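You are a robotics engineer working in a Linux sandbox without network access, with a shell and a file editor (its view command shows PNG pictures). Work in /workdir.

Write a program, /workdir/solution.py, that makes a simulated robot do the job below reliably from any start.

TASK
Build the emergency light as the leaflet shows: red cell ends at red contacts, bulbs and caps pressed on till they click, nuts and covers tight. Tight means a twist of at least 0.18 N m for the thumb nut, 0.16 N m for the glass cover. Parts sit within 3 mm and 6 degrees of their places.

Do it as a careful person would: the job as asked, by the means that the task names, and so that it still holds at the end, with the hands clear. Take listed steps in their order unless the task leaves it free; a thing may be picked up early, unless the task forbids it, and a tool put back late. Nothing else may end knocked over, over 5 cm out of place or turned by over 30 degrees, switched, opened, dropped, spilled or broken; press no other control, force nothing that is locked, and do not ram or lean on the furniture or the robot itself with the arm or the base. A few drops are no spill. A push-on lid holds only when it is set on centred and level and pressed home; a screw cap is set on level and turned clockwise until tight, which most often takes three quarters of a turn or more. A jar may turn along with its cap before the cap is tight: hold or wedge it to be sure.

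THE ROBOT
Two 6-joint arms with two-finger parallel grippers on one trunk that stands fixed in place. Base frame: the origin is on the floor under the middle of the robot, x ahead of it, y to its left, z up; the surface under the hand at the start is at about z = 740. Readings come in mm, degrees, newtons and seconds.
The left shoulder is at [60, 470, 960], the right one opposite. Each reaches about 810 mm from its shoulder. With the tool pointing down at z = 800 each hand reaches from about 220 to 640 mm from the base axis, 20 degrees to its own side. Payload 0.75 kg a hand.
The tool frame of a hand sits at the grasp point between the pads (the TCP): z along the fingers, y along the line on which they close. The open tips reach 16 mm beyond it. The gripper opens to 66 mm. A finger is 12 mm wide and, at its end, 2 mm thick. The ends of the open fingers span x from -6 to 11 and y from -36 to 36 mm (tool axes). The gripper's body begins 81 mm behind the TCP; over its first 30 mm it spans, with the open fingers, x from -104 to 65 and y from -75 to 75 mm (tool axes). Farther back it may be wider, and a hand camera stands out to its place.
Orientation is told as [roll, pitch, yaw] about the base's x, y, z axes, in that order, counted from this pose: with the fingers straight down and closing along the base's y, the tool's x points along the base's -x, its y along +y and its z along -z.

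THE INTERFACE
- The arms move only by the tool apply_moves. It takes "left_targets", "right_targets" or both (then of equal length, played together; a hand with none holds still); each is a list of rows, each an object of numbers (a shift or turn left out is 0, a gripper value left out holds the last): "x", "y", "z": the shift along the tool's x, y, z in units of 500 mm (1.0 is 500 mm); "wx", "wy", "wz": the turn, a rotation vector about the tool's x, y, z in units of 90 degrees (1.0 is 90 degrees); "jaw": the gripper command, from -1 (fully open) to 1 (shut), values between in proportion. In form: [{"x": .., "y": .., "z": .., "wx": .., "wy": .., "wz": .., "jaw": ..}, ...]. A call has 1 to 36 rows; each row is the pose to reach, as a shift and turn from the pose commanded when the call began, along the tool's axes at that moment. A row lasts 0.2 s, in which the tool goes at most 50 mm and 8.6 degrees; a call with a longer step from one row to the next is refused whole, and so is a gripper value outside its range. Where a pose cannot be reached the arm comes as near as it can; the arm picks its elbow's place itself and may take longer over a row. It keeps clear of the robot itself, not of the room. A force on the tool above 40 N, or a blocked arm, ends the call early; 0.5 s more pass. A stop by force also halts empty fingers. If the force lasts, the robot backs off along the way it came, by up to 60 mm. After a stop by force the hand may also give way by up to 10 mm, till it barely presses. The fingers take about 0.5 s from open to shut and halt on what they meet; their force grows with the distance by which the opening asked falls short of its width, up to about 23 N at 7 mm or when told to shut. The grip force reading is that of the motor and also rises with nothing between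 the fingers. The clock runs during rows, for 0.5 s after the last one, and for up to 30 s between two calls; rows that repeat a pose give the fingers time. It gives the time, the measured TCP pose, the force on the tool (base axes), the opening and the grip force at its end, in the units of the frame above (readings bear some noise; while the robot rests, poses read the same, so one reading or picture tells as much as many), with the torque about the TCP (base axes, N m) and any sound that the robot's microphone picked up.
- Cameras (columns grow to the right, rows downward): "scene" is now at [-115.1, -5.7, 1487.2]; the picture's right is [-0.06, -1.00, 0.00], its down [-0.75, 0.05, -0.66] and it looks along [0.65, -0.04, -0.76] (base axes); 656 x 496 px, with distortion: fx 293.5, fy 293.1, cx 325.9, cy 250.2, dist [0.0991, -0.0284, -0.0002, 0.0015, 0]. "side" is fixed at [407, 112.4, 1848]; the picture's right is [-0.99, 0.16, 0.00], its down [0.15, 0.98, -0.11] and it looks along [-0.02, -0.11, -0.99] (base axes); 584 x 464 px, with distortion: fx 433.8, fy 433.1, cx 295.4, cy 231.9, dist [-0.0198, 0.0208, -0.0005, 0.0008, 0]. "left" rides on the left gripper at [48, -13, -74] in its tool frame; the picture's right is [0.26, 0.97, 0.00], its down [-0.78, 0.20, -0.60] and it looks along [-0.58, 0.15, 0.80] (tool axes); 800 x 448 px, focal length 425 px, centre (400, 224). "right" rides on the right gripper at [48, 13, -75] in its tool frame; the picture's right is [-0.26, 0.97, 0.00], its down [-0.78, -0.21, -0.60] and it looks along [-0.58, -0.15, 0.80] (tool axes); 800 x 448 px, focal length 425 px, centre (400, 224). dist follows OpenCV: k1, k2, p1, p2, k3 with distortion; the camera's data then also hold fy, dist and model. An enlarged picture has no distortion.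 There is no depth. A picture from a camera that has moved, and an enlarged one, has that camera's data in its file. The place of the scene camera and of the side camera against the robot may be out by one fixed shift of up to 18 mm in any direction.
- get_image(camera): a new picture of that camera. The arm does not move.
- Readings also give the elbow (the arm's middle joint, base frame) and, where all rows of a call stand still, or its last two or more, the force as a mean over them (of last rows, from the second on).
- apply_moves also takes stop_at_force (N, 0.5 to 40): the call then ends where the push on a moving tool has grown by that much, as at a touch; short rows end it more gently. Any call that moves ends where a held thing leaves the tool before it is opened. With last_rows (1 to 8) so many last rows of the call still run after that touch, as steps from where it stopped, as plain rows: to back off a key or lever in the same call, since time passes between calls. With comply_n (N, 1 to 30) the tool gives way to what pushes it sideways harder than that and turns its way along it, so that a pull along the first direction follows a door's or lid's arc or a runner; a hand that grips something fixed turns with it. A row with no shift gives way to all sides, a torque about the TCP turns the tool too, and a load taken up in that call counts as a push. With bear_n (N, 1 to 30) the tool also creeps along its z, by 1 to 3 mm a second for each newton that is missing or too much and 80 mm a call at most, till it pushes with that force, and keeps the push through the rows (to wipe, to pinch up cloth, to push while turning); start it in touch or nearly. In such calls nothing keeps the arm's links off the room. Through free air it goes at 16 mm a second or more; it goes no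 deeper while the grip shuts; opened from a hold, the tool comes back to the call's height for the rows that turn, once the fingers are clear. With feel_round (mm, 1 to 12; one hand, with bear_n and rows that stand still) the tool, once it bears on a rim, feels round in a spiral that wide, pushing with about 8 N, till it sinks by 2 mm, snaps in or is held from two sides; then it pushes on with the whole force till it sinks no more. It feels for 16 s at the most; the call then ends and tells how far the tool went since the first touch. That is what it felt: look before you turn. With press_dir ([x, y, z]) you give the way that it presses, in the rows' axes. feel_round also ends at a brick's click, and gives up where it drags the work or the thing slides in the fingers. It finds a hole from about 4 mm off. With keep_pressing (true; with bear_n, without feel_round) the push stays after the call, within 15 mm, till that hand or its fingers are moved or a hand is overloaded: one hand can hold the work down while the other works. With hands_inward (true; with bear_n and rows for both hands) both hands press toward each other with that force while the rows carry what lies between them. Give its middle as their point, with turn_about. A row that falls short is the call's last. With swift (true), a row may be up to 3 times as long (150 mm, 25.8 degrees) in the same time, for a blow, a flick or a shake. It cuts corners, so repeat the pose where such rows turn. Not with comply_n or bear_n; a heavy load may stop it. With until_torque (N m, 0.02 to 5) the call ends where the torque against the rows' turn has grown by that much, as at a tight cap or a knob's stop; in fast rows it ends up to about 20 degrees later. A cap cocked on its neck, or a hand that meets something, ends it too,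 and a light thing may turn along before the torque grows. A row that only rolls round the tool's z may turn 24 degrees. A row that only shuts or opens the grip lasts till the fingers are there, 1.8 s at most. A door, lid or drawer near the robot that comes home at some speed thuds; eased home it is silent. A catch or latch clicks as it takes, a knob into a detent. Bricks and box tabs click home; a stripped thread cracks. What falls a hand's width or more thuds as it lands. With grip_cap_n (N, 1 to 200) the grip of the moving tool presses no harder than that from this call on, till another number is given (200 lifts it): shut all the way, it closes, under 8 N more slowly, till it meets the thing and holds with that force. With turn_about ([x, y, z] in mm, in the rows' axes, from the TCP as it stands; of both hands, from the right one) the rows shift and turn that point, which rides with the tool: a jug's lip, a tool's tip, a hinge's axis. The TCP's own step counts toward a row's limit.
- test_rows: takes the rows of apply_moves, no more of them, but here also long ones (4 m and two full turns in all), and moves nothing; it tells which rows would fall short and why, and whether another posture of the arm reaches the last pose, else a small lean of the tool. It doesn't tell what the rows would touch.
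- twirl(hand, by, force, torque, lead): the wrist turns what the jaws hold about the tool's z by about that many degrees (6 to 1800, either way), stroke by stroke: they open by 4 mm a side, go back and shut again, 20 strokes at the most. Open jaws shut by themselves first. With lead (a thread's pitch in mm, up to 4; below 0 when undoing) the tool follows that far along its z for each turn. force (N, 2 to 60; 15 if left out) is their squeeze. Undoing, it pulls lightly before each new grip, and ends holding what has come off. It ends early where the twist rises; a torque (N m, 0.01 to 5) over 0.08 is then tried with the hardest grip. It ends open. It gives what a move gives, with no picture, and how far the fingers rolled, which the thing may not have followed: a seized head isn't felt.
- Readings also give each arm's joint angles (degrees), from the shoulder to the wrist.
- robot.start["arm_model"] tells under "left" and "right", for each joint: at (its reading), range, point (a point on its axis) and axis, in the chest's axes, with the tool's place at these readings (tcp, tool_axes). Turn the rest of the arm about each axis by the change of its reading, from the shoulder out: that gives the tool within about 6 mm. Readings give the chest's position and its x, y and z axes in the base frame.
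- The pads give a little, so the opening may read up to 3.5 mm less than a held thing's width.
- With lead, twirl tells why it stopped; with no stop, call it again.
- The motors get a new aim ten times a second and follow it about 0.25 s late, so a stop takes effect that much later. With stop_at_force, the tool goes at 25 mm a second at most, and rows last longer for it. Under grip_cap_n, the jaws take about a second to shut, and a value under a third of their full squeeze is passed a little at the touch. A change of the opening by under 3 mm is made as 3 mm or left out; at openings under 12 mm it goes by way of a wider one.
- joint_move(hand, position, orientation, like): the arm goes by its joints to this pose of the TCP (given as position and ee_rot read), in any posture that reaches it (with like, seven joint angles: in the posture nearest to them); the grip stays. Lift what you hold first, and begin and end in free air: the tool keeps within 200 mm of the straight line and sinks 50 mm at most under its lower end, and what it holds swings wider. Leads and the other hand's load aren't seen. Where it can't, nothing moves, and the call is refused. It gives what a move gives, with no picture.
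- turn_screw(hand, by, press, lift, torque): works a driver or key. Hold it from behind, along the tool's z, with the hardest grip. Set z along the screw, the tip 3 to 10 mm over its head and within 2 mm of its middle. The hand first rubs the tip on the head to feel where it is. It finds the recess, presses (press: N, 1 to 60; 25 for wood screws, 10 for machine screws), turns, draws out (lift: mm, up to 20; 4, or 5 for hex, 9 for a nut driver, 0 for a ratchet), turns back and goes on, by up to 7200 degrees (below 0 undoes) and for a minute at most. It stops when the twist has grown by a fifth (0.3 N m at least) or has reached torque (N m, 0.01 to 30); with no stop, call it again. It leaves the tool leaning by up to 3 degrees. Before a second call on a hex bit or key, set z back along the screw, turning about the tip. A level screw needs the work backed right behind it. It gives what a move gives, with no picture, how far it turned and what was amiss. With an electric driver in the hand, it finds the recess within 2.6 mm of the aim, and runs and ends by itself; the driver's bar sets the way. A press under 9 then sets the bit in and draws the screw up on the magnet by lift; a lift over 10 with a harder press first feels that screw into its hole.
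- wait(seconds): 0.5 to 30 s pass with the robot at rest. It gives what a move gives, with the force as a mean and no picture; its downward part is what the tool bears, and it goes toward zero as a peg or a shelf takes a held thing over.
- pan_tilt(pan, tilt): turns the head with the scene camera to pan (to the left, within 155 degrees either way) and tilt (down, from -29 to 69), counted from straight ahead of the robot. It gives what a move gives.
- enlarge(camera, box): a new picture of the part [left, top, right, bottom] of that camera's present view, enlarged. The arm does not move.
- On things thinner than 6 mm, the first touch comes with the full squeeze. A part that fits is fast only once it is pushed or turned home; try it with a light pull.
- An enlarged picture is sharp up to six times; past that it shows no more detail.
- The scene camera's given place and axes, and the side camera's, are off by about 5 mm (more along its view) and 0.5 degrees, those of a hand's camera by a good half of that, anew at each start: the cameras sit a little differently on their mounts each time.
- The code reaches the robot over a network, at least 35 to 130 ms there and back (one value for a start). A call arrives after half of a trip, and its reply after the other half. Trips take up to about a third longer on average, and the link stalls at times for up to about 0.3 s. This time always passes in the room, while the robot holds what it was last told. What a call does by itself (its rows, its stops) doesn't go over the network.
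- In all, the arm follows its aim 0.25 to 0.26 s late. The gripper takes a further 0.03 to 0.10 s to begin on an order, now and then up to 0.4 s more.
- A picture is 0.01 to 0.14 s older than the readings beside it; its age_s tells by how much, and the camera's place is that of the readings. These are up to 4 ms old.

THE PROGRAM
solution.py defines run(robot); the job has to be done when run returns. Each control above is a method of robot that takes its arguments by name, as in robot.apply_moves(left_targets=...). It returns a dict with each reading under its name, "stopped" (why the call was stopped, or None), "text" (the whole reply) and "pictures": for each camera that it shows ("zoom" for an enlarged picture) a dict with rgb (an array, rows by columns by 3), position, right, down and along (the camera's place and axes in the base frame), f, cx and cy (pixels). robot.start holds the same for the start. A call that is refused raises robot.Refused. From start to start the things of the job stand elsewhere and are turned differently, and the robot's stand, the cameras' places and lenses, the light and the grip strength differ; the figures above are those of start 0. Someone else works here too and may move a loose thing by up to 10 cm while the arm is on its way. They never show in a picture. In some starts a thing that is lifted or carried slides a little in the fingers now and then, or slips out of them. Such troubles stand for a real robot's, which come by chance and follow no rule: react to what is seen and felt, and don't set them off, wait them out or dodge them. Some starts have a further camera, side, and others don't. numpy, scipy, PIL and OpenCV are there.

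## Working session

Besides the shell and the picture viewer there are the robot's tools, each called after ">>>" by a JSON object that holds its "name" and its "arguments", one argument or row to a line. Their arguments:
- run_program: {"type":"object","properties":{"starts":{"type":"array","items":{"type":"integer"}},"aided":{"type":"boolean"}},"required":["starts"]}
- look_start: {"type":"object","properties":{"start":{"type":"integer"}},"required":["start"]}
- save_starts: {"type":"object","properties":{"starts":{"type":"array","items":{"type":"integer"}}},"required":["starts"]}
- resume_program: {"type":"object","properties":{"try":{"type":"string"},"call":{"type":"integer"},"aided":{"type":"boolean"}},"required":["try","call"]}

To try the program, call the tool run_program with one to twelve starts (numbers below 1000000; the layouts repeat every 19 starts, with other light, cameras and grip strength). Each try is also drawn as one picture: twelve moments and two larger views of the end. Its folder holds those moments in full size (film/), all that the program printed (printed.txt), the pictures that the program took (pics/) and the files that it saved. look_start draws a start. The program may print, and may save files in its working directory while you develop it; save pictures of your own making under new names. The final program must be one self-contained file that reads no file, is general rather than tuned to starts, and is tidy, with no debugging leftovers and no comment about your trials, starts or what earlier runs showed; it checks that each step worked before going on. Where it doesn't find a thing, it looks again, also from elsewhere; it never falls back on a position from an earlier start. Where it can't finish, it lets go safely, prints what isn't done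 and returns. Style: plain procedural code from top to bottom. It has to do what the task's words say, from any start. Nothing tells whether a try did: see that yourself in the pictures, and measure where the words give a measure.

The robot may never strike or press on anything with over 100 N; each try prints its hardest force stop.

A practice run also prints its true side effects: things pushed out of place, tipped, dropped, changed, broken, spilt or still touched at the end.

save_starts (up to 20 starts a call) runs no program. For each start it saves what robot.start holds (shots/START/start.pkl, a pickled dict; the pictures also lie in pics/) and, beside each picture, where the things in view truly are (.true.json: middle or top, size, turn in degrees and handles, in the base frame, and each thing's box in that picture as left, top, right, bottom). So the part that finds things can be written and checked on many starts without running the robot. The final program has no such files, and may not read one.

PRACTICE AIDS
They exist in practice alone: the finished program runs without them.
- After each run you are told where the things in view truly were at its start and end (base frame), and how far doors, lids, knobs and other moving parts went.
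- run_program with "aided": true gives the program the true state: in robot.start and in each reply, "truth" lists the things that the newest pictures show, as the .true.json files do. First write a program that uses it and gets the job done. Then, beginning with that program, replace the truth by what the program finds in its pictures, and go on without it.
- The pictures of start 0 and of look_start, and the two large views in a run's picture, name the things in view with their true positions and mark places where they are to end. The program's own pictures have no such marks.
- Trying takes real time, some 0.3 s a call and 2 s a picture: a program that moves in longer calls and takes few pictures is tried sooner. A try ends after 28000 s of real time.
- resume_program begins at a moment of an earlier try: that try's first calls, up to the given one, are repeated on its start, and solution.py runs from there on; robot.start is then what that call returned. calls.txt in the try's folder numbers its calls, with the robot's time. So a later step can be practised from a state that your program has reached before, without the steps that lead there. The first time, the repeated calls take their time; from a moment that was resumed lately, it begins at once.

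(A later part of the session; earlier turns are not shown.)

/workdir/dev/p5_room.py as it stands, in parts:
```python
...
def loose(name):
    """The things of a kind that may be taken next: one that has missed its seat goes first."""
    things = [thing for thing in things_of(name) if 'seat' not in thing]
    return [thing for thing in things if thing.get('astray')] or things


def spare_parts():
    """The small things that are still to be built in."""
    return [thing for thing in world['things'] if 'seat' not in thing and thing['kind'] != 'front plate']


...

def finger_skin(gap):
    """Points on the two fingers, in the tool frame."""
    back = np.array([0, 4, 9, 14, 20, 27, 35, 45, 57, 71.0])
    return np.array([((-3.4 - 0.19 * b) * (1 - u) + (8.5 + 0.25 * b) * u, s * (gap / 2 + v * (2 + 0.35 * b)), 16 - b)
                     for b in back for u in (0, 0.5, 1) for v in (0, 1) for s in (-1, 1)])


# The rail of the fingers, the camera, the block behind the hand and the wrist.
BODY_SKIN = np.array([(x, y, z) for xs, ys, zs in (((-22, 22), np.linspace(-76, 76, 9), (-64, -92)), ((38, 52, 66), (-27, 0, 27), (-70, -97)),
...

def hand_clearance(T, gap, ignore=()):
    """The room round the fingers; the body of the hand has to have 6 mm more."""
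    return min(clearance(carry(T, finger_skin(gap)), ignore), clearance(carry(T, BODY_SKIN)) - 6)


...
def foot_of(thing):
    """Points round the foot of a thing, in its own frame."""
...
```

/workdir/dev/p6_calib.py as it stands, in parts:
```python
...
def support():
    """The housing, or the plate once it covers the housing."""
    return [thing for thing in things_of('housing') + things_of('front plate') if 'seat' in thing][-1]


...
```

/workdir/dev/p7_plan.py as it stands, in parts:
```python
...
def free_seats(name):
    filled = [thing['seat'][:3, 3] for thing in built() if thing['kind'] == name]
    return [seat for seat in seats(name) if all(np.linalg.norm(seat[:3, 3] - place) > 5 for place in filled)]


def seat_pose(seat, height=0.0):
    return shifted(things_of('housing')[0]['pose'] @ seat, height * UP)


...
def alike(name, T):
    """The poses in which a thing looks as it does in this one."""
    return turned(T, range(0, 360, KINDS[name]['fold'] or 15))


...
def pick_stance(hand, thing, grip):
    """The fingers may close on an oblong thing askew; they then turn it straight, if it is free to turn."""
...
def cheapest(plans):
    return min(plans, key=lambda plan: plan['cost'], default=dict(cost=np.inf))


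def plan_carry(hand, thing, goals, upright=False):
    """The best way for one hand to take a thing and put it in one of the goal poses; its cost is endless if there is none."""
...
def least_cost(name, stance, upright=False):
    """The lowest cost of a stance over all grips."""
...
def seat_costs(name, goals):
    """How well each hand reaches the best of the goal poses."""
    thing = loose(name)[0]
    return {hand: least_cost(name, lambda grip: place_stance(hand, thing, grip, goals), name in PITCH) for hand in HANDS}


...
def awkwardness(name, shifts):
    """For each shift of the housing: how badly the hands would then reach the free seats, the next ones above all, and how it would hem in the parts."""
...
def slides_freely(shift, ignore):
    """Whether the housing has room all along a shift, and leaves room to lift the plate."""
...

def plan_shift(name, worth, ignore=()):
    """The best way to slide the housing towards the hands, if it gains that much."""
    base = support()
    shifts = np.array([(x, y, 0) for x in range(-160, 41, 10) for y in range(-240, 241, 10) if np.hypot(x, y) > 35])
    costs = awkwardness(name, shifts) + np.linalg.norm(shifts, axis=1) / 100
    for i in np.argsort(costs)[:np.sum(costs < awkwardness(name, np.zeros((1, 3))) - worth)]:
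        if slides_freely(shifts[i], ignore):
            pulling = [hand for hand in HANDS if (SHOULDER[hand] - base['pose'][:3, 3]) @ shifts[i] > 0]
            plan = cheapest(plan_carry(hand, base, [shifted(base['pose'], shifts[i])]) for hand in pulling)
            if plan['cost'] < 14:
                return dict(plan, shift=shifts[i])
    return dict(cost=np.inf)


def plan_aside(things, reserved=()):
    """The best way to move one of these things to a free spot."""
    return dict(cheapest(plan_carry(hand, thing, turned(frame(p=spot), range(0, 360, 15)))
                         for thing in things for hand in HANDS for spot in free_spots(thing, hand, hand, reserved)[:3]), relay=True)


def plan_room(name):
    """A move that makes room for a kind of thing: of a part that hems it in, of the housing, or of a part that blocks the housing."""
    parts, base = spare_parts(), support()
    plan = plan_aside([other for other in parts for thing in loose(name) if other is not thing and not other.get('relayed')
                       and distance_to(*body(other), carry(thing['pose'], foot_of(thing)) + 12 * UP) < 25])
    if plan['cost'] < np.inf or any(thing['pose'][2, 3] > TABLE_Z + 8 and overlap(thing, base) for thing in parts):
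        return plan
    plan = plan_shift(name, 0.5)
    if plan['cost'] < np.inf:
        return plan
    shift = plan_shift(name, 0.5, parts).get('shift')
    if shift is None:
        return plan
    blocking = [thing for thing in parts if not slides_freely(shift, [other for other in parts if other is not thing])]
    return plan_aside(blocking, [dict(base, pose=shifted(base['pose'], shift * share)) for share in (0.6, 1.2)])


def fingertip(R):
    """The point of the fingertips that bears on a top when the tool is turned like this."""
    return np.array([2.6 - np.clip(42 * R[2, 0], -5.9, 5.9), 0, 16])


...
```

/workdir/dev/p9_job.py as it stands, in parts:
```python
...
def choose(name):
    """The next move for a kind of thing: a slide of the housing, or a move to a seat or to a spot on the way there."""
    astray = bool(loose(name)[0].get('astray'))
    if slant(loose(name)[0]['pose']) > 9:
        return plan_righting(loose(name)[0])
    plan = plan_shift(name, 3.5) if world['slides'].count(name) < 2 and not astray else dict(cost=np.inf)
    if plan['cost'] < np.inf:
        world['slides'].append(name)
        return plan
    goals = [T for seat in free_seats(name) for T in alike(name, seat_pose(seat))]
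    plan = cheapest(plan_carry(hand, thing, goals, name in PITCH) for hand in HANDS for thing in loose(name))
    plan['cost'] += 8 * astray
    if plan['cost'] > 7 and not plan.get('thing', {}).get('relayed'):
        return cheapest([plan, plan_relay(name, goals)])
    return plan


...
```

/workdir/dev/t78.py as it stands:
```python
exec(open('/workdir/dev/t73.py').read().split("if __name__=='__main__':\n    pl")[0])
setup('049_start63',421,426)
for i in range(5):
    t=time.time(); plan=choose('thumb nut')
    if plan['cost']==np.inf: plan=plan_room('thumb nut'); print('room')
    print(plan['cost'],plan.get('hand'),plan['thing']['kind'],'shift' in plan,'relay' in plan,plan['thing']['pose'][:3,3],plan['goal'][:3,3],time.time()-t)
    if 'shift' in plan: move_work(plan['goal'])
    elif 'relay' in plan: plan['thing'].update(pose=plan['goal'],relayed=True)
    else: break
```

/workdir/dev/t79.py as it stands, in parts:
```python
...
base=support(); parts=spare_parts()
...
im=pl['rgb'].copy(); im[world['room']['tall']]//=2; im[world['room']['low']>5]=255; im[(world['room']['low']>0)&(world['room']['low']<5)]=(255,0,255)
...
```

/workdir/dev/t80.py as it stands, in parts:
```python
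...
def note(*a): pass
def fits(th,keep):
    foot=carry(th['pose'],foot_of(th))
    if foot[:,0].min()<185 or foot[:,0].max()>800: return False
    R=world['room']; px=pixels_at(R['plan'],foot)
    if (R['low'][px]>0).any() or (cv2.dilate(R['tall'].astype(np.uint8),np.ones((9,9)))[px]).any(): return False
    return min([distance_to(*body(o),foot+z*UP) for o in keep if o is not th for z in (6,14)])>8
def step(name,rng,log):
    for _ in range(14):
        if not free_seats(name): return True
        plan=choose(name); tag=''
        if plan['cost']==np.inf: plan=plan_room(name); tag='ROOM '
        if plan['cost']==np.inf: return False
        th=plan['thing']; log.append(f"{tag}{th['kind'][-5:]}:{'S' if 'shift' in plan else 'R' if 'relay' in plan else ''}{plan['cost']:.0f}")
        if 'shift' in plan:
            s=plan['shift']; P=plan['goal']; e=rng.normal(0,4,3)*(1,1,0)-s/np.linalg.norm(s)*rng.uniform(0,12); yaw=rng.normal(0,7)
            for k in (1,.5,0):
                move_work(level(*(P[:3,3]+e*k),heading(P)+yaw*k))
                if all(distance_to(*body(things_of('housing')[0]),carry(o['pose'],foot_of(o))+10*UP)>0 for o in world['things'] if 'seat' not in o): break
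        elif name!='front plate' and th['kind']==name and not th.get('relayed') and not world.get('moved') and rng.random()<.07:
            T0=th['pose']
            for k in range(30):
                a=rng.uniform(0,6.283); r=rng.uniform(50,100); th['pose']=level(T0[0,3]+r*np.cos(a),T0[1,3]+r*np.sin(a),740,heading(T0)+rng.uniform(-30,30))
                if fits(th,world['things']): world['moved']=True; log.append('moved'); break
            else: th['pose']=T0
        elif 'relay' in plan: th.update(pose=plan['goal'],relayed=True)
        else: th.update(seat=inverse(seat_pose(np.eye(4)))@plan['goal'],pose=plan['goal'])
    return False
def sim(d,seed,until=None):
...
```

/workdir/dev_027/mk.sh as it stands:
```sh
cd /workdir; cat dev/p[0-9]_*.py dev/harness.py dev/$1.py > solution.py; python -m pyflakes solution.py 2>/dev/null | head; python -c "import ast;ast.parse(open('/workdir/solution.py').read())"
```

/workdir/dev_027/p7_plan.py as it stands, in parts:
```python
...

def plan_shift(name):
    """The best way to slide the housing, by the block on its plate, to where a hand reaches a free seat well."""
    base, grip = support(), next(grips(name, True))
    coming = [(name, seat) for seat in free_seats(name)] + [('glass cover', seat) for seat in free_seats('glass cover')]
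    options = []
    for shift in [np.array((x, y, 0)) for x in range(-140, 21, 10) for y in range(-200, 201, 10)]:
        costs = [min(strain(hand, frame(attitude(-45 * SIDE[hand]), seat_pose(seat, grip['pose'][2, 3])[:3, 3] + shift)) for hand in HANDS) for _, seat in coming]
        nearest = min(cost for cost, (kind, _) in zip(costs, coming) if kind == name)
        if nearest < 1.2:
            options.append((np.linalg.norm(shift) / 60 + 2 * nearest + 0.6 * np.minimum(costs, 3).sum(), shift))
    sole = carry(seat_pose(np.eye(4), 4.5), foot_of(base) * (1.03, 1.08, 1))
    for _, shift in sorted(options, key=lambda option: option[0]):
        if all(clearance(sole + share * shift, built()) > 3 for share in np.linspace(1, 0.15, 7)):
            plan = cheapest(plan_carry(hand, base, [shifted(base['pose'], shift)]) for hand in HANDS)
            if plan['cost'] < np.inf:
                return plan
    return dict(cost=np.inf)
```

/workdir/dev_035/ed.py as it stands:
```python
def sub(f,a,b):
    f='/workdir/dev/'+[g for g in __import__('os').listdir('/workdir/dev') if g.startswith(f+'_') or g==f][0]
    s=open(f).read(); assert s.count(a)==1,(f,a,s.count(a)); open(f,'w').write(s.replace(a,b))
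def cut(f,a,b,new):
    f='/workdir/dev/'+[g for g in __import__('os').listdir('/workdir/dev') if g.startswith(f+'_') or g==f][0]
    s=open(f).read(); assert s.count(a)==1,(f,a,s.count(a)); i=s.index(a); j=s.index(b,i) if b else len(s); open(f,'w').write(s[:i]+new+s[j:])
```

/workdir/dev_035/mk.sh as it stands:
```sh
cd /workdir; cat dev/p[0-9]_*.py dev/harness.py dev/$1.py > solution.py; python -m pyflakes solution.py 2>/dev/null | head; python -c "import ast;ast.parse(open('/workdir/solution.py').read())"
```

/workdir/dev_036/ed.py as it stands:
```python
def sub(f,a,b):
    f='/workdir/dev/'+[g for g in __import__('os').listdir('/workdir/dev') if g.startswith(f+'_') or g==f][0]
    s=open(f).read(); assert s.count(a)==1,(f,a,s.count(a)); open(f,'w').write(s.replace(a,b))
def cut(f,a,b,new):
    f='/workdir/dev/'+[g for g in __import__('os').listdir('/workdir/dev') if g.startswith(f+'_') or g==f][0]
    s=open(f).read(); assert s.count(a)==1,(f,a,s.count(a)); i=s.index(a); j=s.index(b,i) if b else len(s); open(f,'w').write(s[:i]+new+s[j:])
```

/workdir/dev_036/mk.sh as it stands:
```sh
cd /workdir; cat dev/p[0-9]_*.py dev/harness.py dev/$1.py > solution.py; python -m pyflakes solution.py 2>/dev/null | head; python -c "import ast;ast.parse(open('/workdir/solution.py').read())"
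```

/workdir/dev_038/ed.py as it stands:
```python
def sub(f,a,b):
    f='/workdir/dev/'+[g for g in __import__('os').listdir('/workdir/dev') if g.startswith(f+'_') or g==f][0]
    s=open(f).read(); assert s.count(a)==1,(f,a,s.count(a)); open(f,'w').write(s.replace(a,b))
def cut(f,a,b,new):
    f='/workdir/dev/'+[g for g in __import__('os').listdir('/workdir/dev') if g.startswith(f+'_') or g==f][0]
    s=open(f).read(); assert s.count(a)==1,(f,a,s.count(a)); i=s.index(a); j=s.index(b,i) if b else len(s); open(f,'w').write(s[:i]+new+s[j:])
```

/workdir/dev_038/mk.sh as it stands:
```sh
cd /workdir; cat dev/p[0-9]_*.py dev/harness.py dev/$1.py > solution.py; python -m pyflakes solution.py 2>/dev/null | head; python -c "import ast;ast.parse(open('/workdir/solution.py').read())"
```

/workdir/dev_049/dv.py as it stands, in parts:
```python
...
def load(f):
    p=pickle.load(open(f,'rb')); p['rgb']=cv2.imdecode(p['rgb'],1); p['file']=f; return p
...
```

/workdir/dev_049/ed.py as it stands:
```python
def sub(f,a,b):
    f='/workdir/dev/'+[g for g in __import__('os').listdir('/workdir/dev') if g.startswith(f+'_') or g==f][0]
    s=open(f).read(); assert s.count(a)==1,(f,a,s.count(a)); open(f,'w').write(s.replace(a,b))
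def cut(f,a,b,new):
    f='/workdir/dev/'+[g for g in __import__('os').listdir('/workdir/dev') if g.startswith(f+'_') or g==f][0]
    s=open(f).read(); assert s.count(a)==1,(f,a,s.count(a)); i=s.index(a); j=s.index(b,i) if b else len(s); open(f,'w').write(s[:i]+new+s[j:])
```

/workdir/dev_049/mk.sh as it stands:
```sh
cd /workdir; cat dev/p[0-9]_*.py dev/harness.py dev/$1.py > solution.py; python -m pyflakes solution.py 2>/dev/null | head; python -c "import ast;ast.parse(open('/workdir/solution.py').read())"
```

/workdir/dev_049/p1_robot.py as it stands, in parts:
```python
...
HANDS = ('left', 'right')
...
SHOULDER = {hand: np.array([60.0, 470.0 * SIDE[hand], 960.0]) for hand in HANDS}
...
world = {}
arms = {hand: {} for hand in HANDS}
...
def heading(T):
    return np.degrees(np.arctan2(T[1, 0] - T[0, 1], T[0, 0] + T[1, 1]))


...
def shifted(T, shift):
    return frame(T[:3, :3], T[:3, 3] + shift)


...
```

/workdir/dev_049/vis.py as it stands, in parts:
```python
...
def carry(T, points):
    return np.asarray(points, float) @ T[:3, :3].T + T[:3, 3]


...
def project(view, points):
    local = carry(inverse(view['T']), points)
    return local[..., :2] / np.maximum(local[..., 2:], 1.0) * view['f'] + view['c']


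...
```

```bash
cd /workdir; export OMP_NUM_THREADS=1; cut -d' ' -f1-4 /tmp/s0.txt /tmp/s1.txt | tr '\n' ';'; cat > dev/t81.py <<'E'
exec(open('/workdir/dev/t80.py').read().split("if __name__")[0])
d,seed=sys.argv[1],int(sys.argv[2])
import cProfile,pstats
pr=cProfile.Profile(); pr.enable()
_pr=plan_room
def plan_room(name):
    pickle.dump((0,{k:v for k,v in world.items()},arms),open('/tmp/stuck.pkl','wb')); return dict(cost=np.inf)
print(sim('/workdir/runs/'+d,seed)); pr.disable()
pstats.Stats(pr).sort_stats('cumtime').print_stats(14)
for t in world['things']:
    if 'seat' not in t or t['kind']=='housing': print(t['kind'],t['pose'][:3,3],heading(t['pose']))
E
timeout 550 python dev/t81.py 049_start66 24 | cut -c1-150 | grep -v "^$"
```

```text
0 037_start38 ok 16s;2 037_start45 ok 0s;4 037_start50 ok 13s;6 037_start52 ok 26s;8 037_start54 ok 20s;10 037_start56 ok 18s;12 038_start34 ok 12s;14 038_start50 ok 15s;16 038_start55 ok 143s;18 049_start59 ok 19s;20 049_start62 ok 20s;22 049_start64 ok 22s;24 049_start66 FAIL glass;1 037_start41 ok 0s;3 037_start49 ok 278s;5 037_start51 ok 34s;7 037_start53 ok 12s;9 037_start55 ok 139s;11 037_start57 ok 19s;13 038_start38 ok 41s;15 038_start51 ok 18s;('glass cover', ['using:S2', 'using:S2', 'cell:3', 'cell:4', 'cell:5', 'moved', 'cell:5', 'cell:R17', 'cell:8', 'odule:R6', 'odule:2', 'using:S2', 'mi
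         80146578 function calls (79248463 primitive calls) in 217.022 seconds
   Ordered by: cumulative time
   List reduced from 179 to 14 due to restriction <14>
   ncalls  tottime  percall  cumtime  percall filename:lineno(function)
        1    0.002    0.002  217.022  217.022 <string>:30(sim)
       11    0.001    0.000  216.866   19.715 <string>:9(step)
       32    0.001    0.000  216.832    6.776 /workdir/dev/p9_job.py:42(choose)
      732    0.146    0.000  199.576    0.273 /workdir/dev/p7_plan.py:129(plan_carry)
       10    0.004    0.000  177.668   17.767 /workdir/dev/p7_plan.py:175(plan_relay)
    12032    0.763    0.000  128.419    0.011 /workdir/dev/p7_plan.py:108(pick_stance)
    53700    0.305    0.000  102.916    0.002 /workdir/dev/p7_plan.py:87(best_stance)
   201176    1.579    0.000   94.843    0.000 /workdir/dev/p7_plan.py:115(<genexpr>)
1033349/415476    0.239    0.000   91.333    0.000 {built-in method builtins.min}
   132075    0.072    0.000   81.797    0.001 /workdir/dev/p7_plan.py:96(<genexpr>)
   105660    0.262    0.000   81.725    0.001 /workdir/dev/p5_room.py:87(hand_clearance)
   687320   66.104    0.000   79.760    0.000 /workdir/dev/p5_room.py:74(finger_skin)
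   237585   28.267    0.000   74.281    0.000 /workdir/dev/p5_room.py:62(clearance)
    41668    0.135    0.000   72.516    0.002 /workdir/dev/p7_plan.py:121(place_stance)
housing [512.26 135.78 740.  ] -97.64793728762383
glass cover [ 656.75 -116.77  740.01] -0.0011358380771935555
```

```bash
cd /workdir; export OMP_NUM_THREADS=1; python - <<'E'
exec(open('/workdir/dev/ed.py').read())
cut('p5','def finger_skin(gap):','# The rail','''# Points on the two fingers when they are shut, in the tool frame, and the way that each of them opens.
FINGER_SKIN, OPENING_WAY = np.array([[((-3.4 - 0.19 * b) * (1 - u) + (8.5 + 0.25 * b) * u, s * v * (2 + 0.35 * b), 16 - b), (0, s, 0)]
                                     for b in (0, 4, 9, 14, 20, 27, 35, 45, 57, 71) for u in (0, 0.5, 1) for v in (0, 1) for s in (-1, 1)]).swapaxes(0, 1)
''')
sub('p5','def hand_clearance(','''def finger_skin(gap):
    return FINGER_SKIN + OPENING_WAY * gap / 2


def hand_clearance(''')
E
sed -n 72,90p dev/p5_room.py; grep "=====" runs/049_start66/notes.txt | cut -d' ' -f4- | cut -c1-80 | grep "shift\|cover"; cat > dev/t82.py <<'E'
exec(open('/workdir/dev/all1.py').read())
def note(*a): pass
n,w,A=pickle.load(open('/tmp/stuck.pkl','rb')); world.update(w)
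for h in HANDS: arms[h].update(A[h])
name=sys.argv[1]; base=support(); parts=spare_parts()
print(seat_costs(name,[T for seat in free_seats(name) for T in alike(name, seat_pose(seat))]),[least_cost(name, lambda grip: pick_stance(hand, thing, grip)) for hand in HANDS for thing in loose(name)])
shifts = np.array([(x, y, 0) for x in range(-160, 41, 10) for y in range(-240, 241, 10) if np.hypot(x, y) > 35])
costs = awkwardness(name, shifts) + np.linalg.norm(shifts, axis=1) / 100
print(awkwardness(name, np.zeros((1, 3))))
k=0
for i in np.argsort(costs):
    if slides_freely(shifts[i],parts):
        print(shifts[i],round(costs[i],2),slides_freely(shifts[i],()),[round(plan_carry(hand, base, [shifted(base['pose'], shifts[i])])['cost'],1) for hand in HANDS]); k+=1
        if k>6: break
pl=world['room']['plan']; im=pl['rgb'].copy(); im[world['room']['tall']]//=2; im[world['room']['low']>5]=255; im[(world['room']['low']>0)&(world['room']['low']<5)]=(255,0,255)
for t in world['things']: cv2.polylines(im,[cv2.convexHull(project(pl,carry(t['pose'],foot_of(t))).astype(np.int32))],True,(0,255,0),2)
cv2.imwrite('/workdir/v.png',cv2.resize(np.rot90(im)[:,:,::-1],None,fx=.7,fy=.7))
E
python dev/t82.py "glass cover"
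```

```text
# Points on the two fingers when they are shut, in the tool frame, and the way that each of them opens.
FINGER_SKIN, OPENING_WAY = np.array([[((-3.4 - 0.19 * b) * (1 - u) + (8.5 + 0.25 * b) * u, s * v * (2 + 0.35 * b), 16 - b), (0, s, 0)]
                                     for b in (0, 4, 9, 14, 20, 27, 35, 45, 57, 71) for u in (0, 0.5, 1) for v in (0, 1) for s in (-1, 1)]).swapaxes(0, 1)
# The rail of the fingers, the camera, the block behind the hand and the wrist.
BODY_SKIN = np.array([(x, y, z) for xs, ys, zs in (((-22, 22), np.linspace(-76, 76, 9), (-64, -92)), ((38, 52, 66), (-27, 0, 27), (-70, -97)),
                                                   ((-55, -82, -110), (-28, 0, 28), (-101, -140)), ((-38, 38), (-38, 38), (-130, -190)))
                      for x in xs for y in ys for z in zs], float)


def finger_skin(gap):
    return FINGER_SKIN + OPENING_WAY * gap / 2


def hand_clearance(T, gap, ignore=()):
    """The room round the fingers; the body of the hand has to have 6 mm more."""
    return min(clearance(carry(T, finger_skin(gap)), ignore), clearance(carry(T, BODY_SKIN)) - 6)

cell left shift 1.76 8.00 [520.0 29.5] [490.0 9.5] [42.4 45.3 73.0 10.2 59.1 -50
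cell right shift 3.16 16.00 [504.3 20.8] [504.3 -39.2] [37.3 42.2 81.0 18.6 49.8
thumb nut right shift 5.11 24.00 [496.1 -27.4] [456.1 -37.4] [53.4 45.6 71.6 -21
glass cover right  2.98 0.00 [634.7 -338.2] [473.3 -95.2] [42.4 50.5 56.9 0.7 72
glass cover right relay 12.89 32.00 [656.8 -116.8] [300.0 20.0] [72.0 41.2 93.0 
glass cover left  3.33 0.00 [301.0 22.5] [444.0 25.2] [47.7 60.1 37.8 3.0 84.6 4
{'left': inf, 'right': inf} [inf, np.float64(5.417356878960044)]
[12.49]
[ -40 -170    0] 5.78 True [np.float64(11.2), inf]
[ -40 -180    0] 5.84 True [np.float64(12.8), inf]
[ -30 -180    0] 5.87 True [np.float64(14.0), inf]
[ -30 -190    0] 5.92 True [np.float64(16.0), inf]
[ -40 -190    0] 5.94 True [np.float64(14.8), inf]
[ -50 -190    0] 5.96 True [np.float64(13.8), inf]
[ -20 -190    0] 5.99 True [np.float64(17.6), inf]
```

View /workdir/v.png

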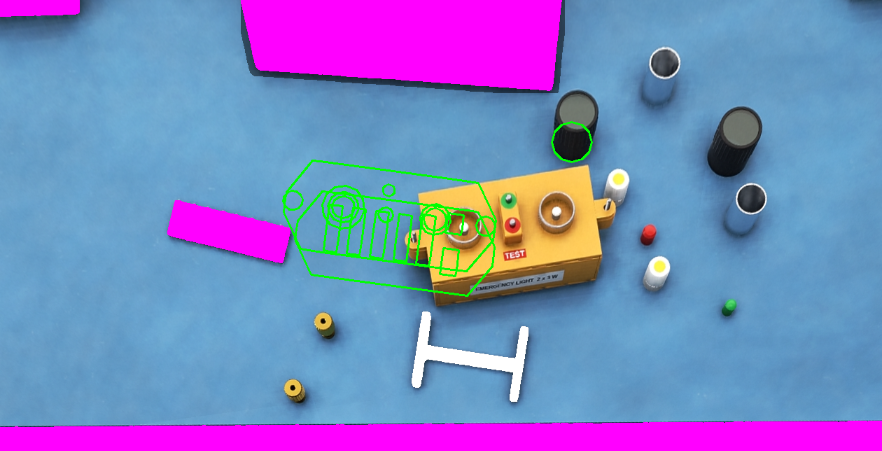

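```bash
cd /workdir; export OMP_NUM_THREADS=1; python - <<'E'
exec(open('/workdir/dev/ed.py').read())
cut('p7','def plan_shift(','def plan_aside','''def plan_shift(name, urgent=False, ignore=()):
    """The best way to slide the housing towards the hands. Unless that is urgent, it has to gain much, and the hand has to pull."""
    base = support()
    shifts = np.array([(x, y, 0) for x in range(-160, 41, 10) for y in range(-240, 241, 10) if np.hypot(x, y) > (24 if urgent else 35)])
    gains = awkwardness(name, np.zeros((1, 3))) - awkwardness(name, shifts) - np.linalg.norm(shifts, axis=1) / 100
    for shift in shifts[np.argsort(-gains)[:np.sum(gains > (0.5 if urgent else 3.5))]]:
        if slides_freely(shift, ignore):
            hands = [hand for hand in HANDS if urgent or (SHOULDER[hand] - base['pose'][:3, 3]) @ shift > 0]
            plan = cheapest(plan_carry(hand, base, [shifted(base['pose'], shift)]) for hand in hands)
            if plan['cost'] < 14:
                return dict(plan, shift=shift)
    return dict(cost=np.inf)


''')
cut('p7','''    plan = plan_shift(name, 0.5)
''','def fingertip','''    plan = plan_shift(name, True, parts)
    blocking = [thing for thing in parts if 'shift' in plan and not slides_freely(plan['shift'], [other for other in parts if other is not thing])]
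    if not blocking:
        return plan
    plan = plan_aside(blocking, [dict(base, pose=shifted(base['pose'], plan['shift'] * share)) for share in (0.6, 1.2)])
    return plan if plan['cost'] < np.inf else plan_shift(name, True)


''')
sub('p9','plan_shift(name, 3.5)','plan_shift(name)')
sub('p5','''swapaxes(0, 1)
''','''swapaxes(0, 1)
''')
E
python dev/t78.py; sed -i 's/for _ in range(14):/for _ in range(16):/' dev/t80.py; nohup python dev/t80.py 24 400 > /tmp/s0.txt 2>&1 &
cd /workdir; export OMP_NUM_THREADS=1; nohup python dev/t80.py 17 400 > /tmp/s1.txt 2>&1 &
sleep 540; cat /tmp/s0.txt /tmp/s1.txt | grep -vc incomplete; grep -h "FAIL\|ROOM\|Error" /tmp/s0.txt /tmp/s1.txt | cut -c1-330
```

```text
room
1.1568120274345322 left thumb nut False True [482.56 323.3  740.  ] [410. 350. 740.] 2.8417372703552246
0.4938053092214494 left front plate True False [480.36 145.54 784.  ] [470.36 195.54 784.  ] 0.08364748954772949
1.2498062081082306 left thumb nut False False [410. 350. 740.] [459.38  66.01 788.  ] 0.08050131797790527
26
24 049_start66 ok 110s using:S2 using:S2 cell:3 cell:4 cell:5 moved cell:5 cell:R17 cell:8 odule:R6 odule:2 using:S2 minal:3 odule:2 plate:2 b nut:1 b nut:R6 b nut:2 plate:S1 n cap:R8 n cap:3 d cap:R7 d cap:2 bulb:R4 bulb:1 bulb:R5 bulb:2 ector:6 ector:R3 ector:0 cover:R4 cover:0 ROOM plate:S11 cover:R10 cover:0
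26 049_start68 ok 84s using:S2 cell:3 cell:3 cell:6 cell:20 odule:R8 odule:4 minal:R11 minal:7 odule:R19 odule:1 plate:3 b nut:1 b nut:R5 b nut:1 plate:S2 n cap:2 d cap:2 bulb:1 bulb:3 plate:S4 ector:0 ROOM plate:S3 ector:12 cover:0 cover:0
21 049_start63 ok 32s using:S1 cell:2 cell:3 cell:5 cell:R23 cell:2 odule:3 minal:2 odule:1 plate:0 b nut:1 ROOM b nut:R1 plate:S0 b nut:1 n cap:R8 n cap:2 d cap:5 bulb:2 bulb:R4 bulb:1 ector:R3 moved ector:R3 ector:0 ector:R3 ector:0 cover:R5 cover:0 cover:R10 cover:0
```

```bash
cd /workdir; export OMP_NUM_THREADS=1; pkill -f t80.py; python - <<'E'
s=open('/workdir/dev/t80.py').read()
s=s.replace("def fits(th,keep):",'''MEMO={}
_pick,_place,_choose=pick_stance,place_stance,choose
def pick_stance(hand,thing,grip):
    k=(hand,thing['kind'],thing['pose'].tobytes(),grip['pose'].tobytes())
    if k not in MEMO: MEMO[k]=_pick(hand,thing,grip)
    return MEMO[k]
def place_stance(hand,thing,grip,goals):
    k=(hand,thing['kind'],np.array(goals).tobytes(),grip['pose'].tobytes(),0)
    if k not in MEMO: MEMO[k]=_place(hand,thing,grip,goals)
    return MEMO[k]
def choose(name):
    MEMO.clear(); return _choose(name)
def fits(th,keep):''')
open('/workdir/dev/t80.py','w').write(s)
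E
sh dev/mk.sh full; nohup python dev/t80.py 100 900 > /tmp/s0.txt 2>&1 &
```

```text
(no output)
```

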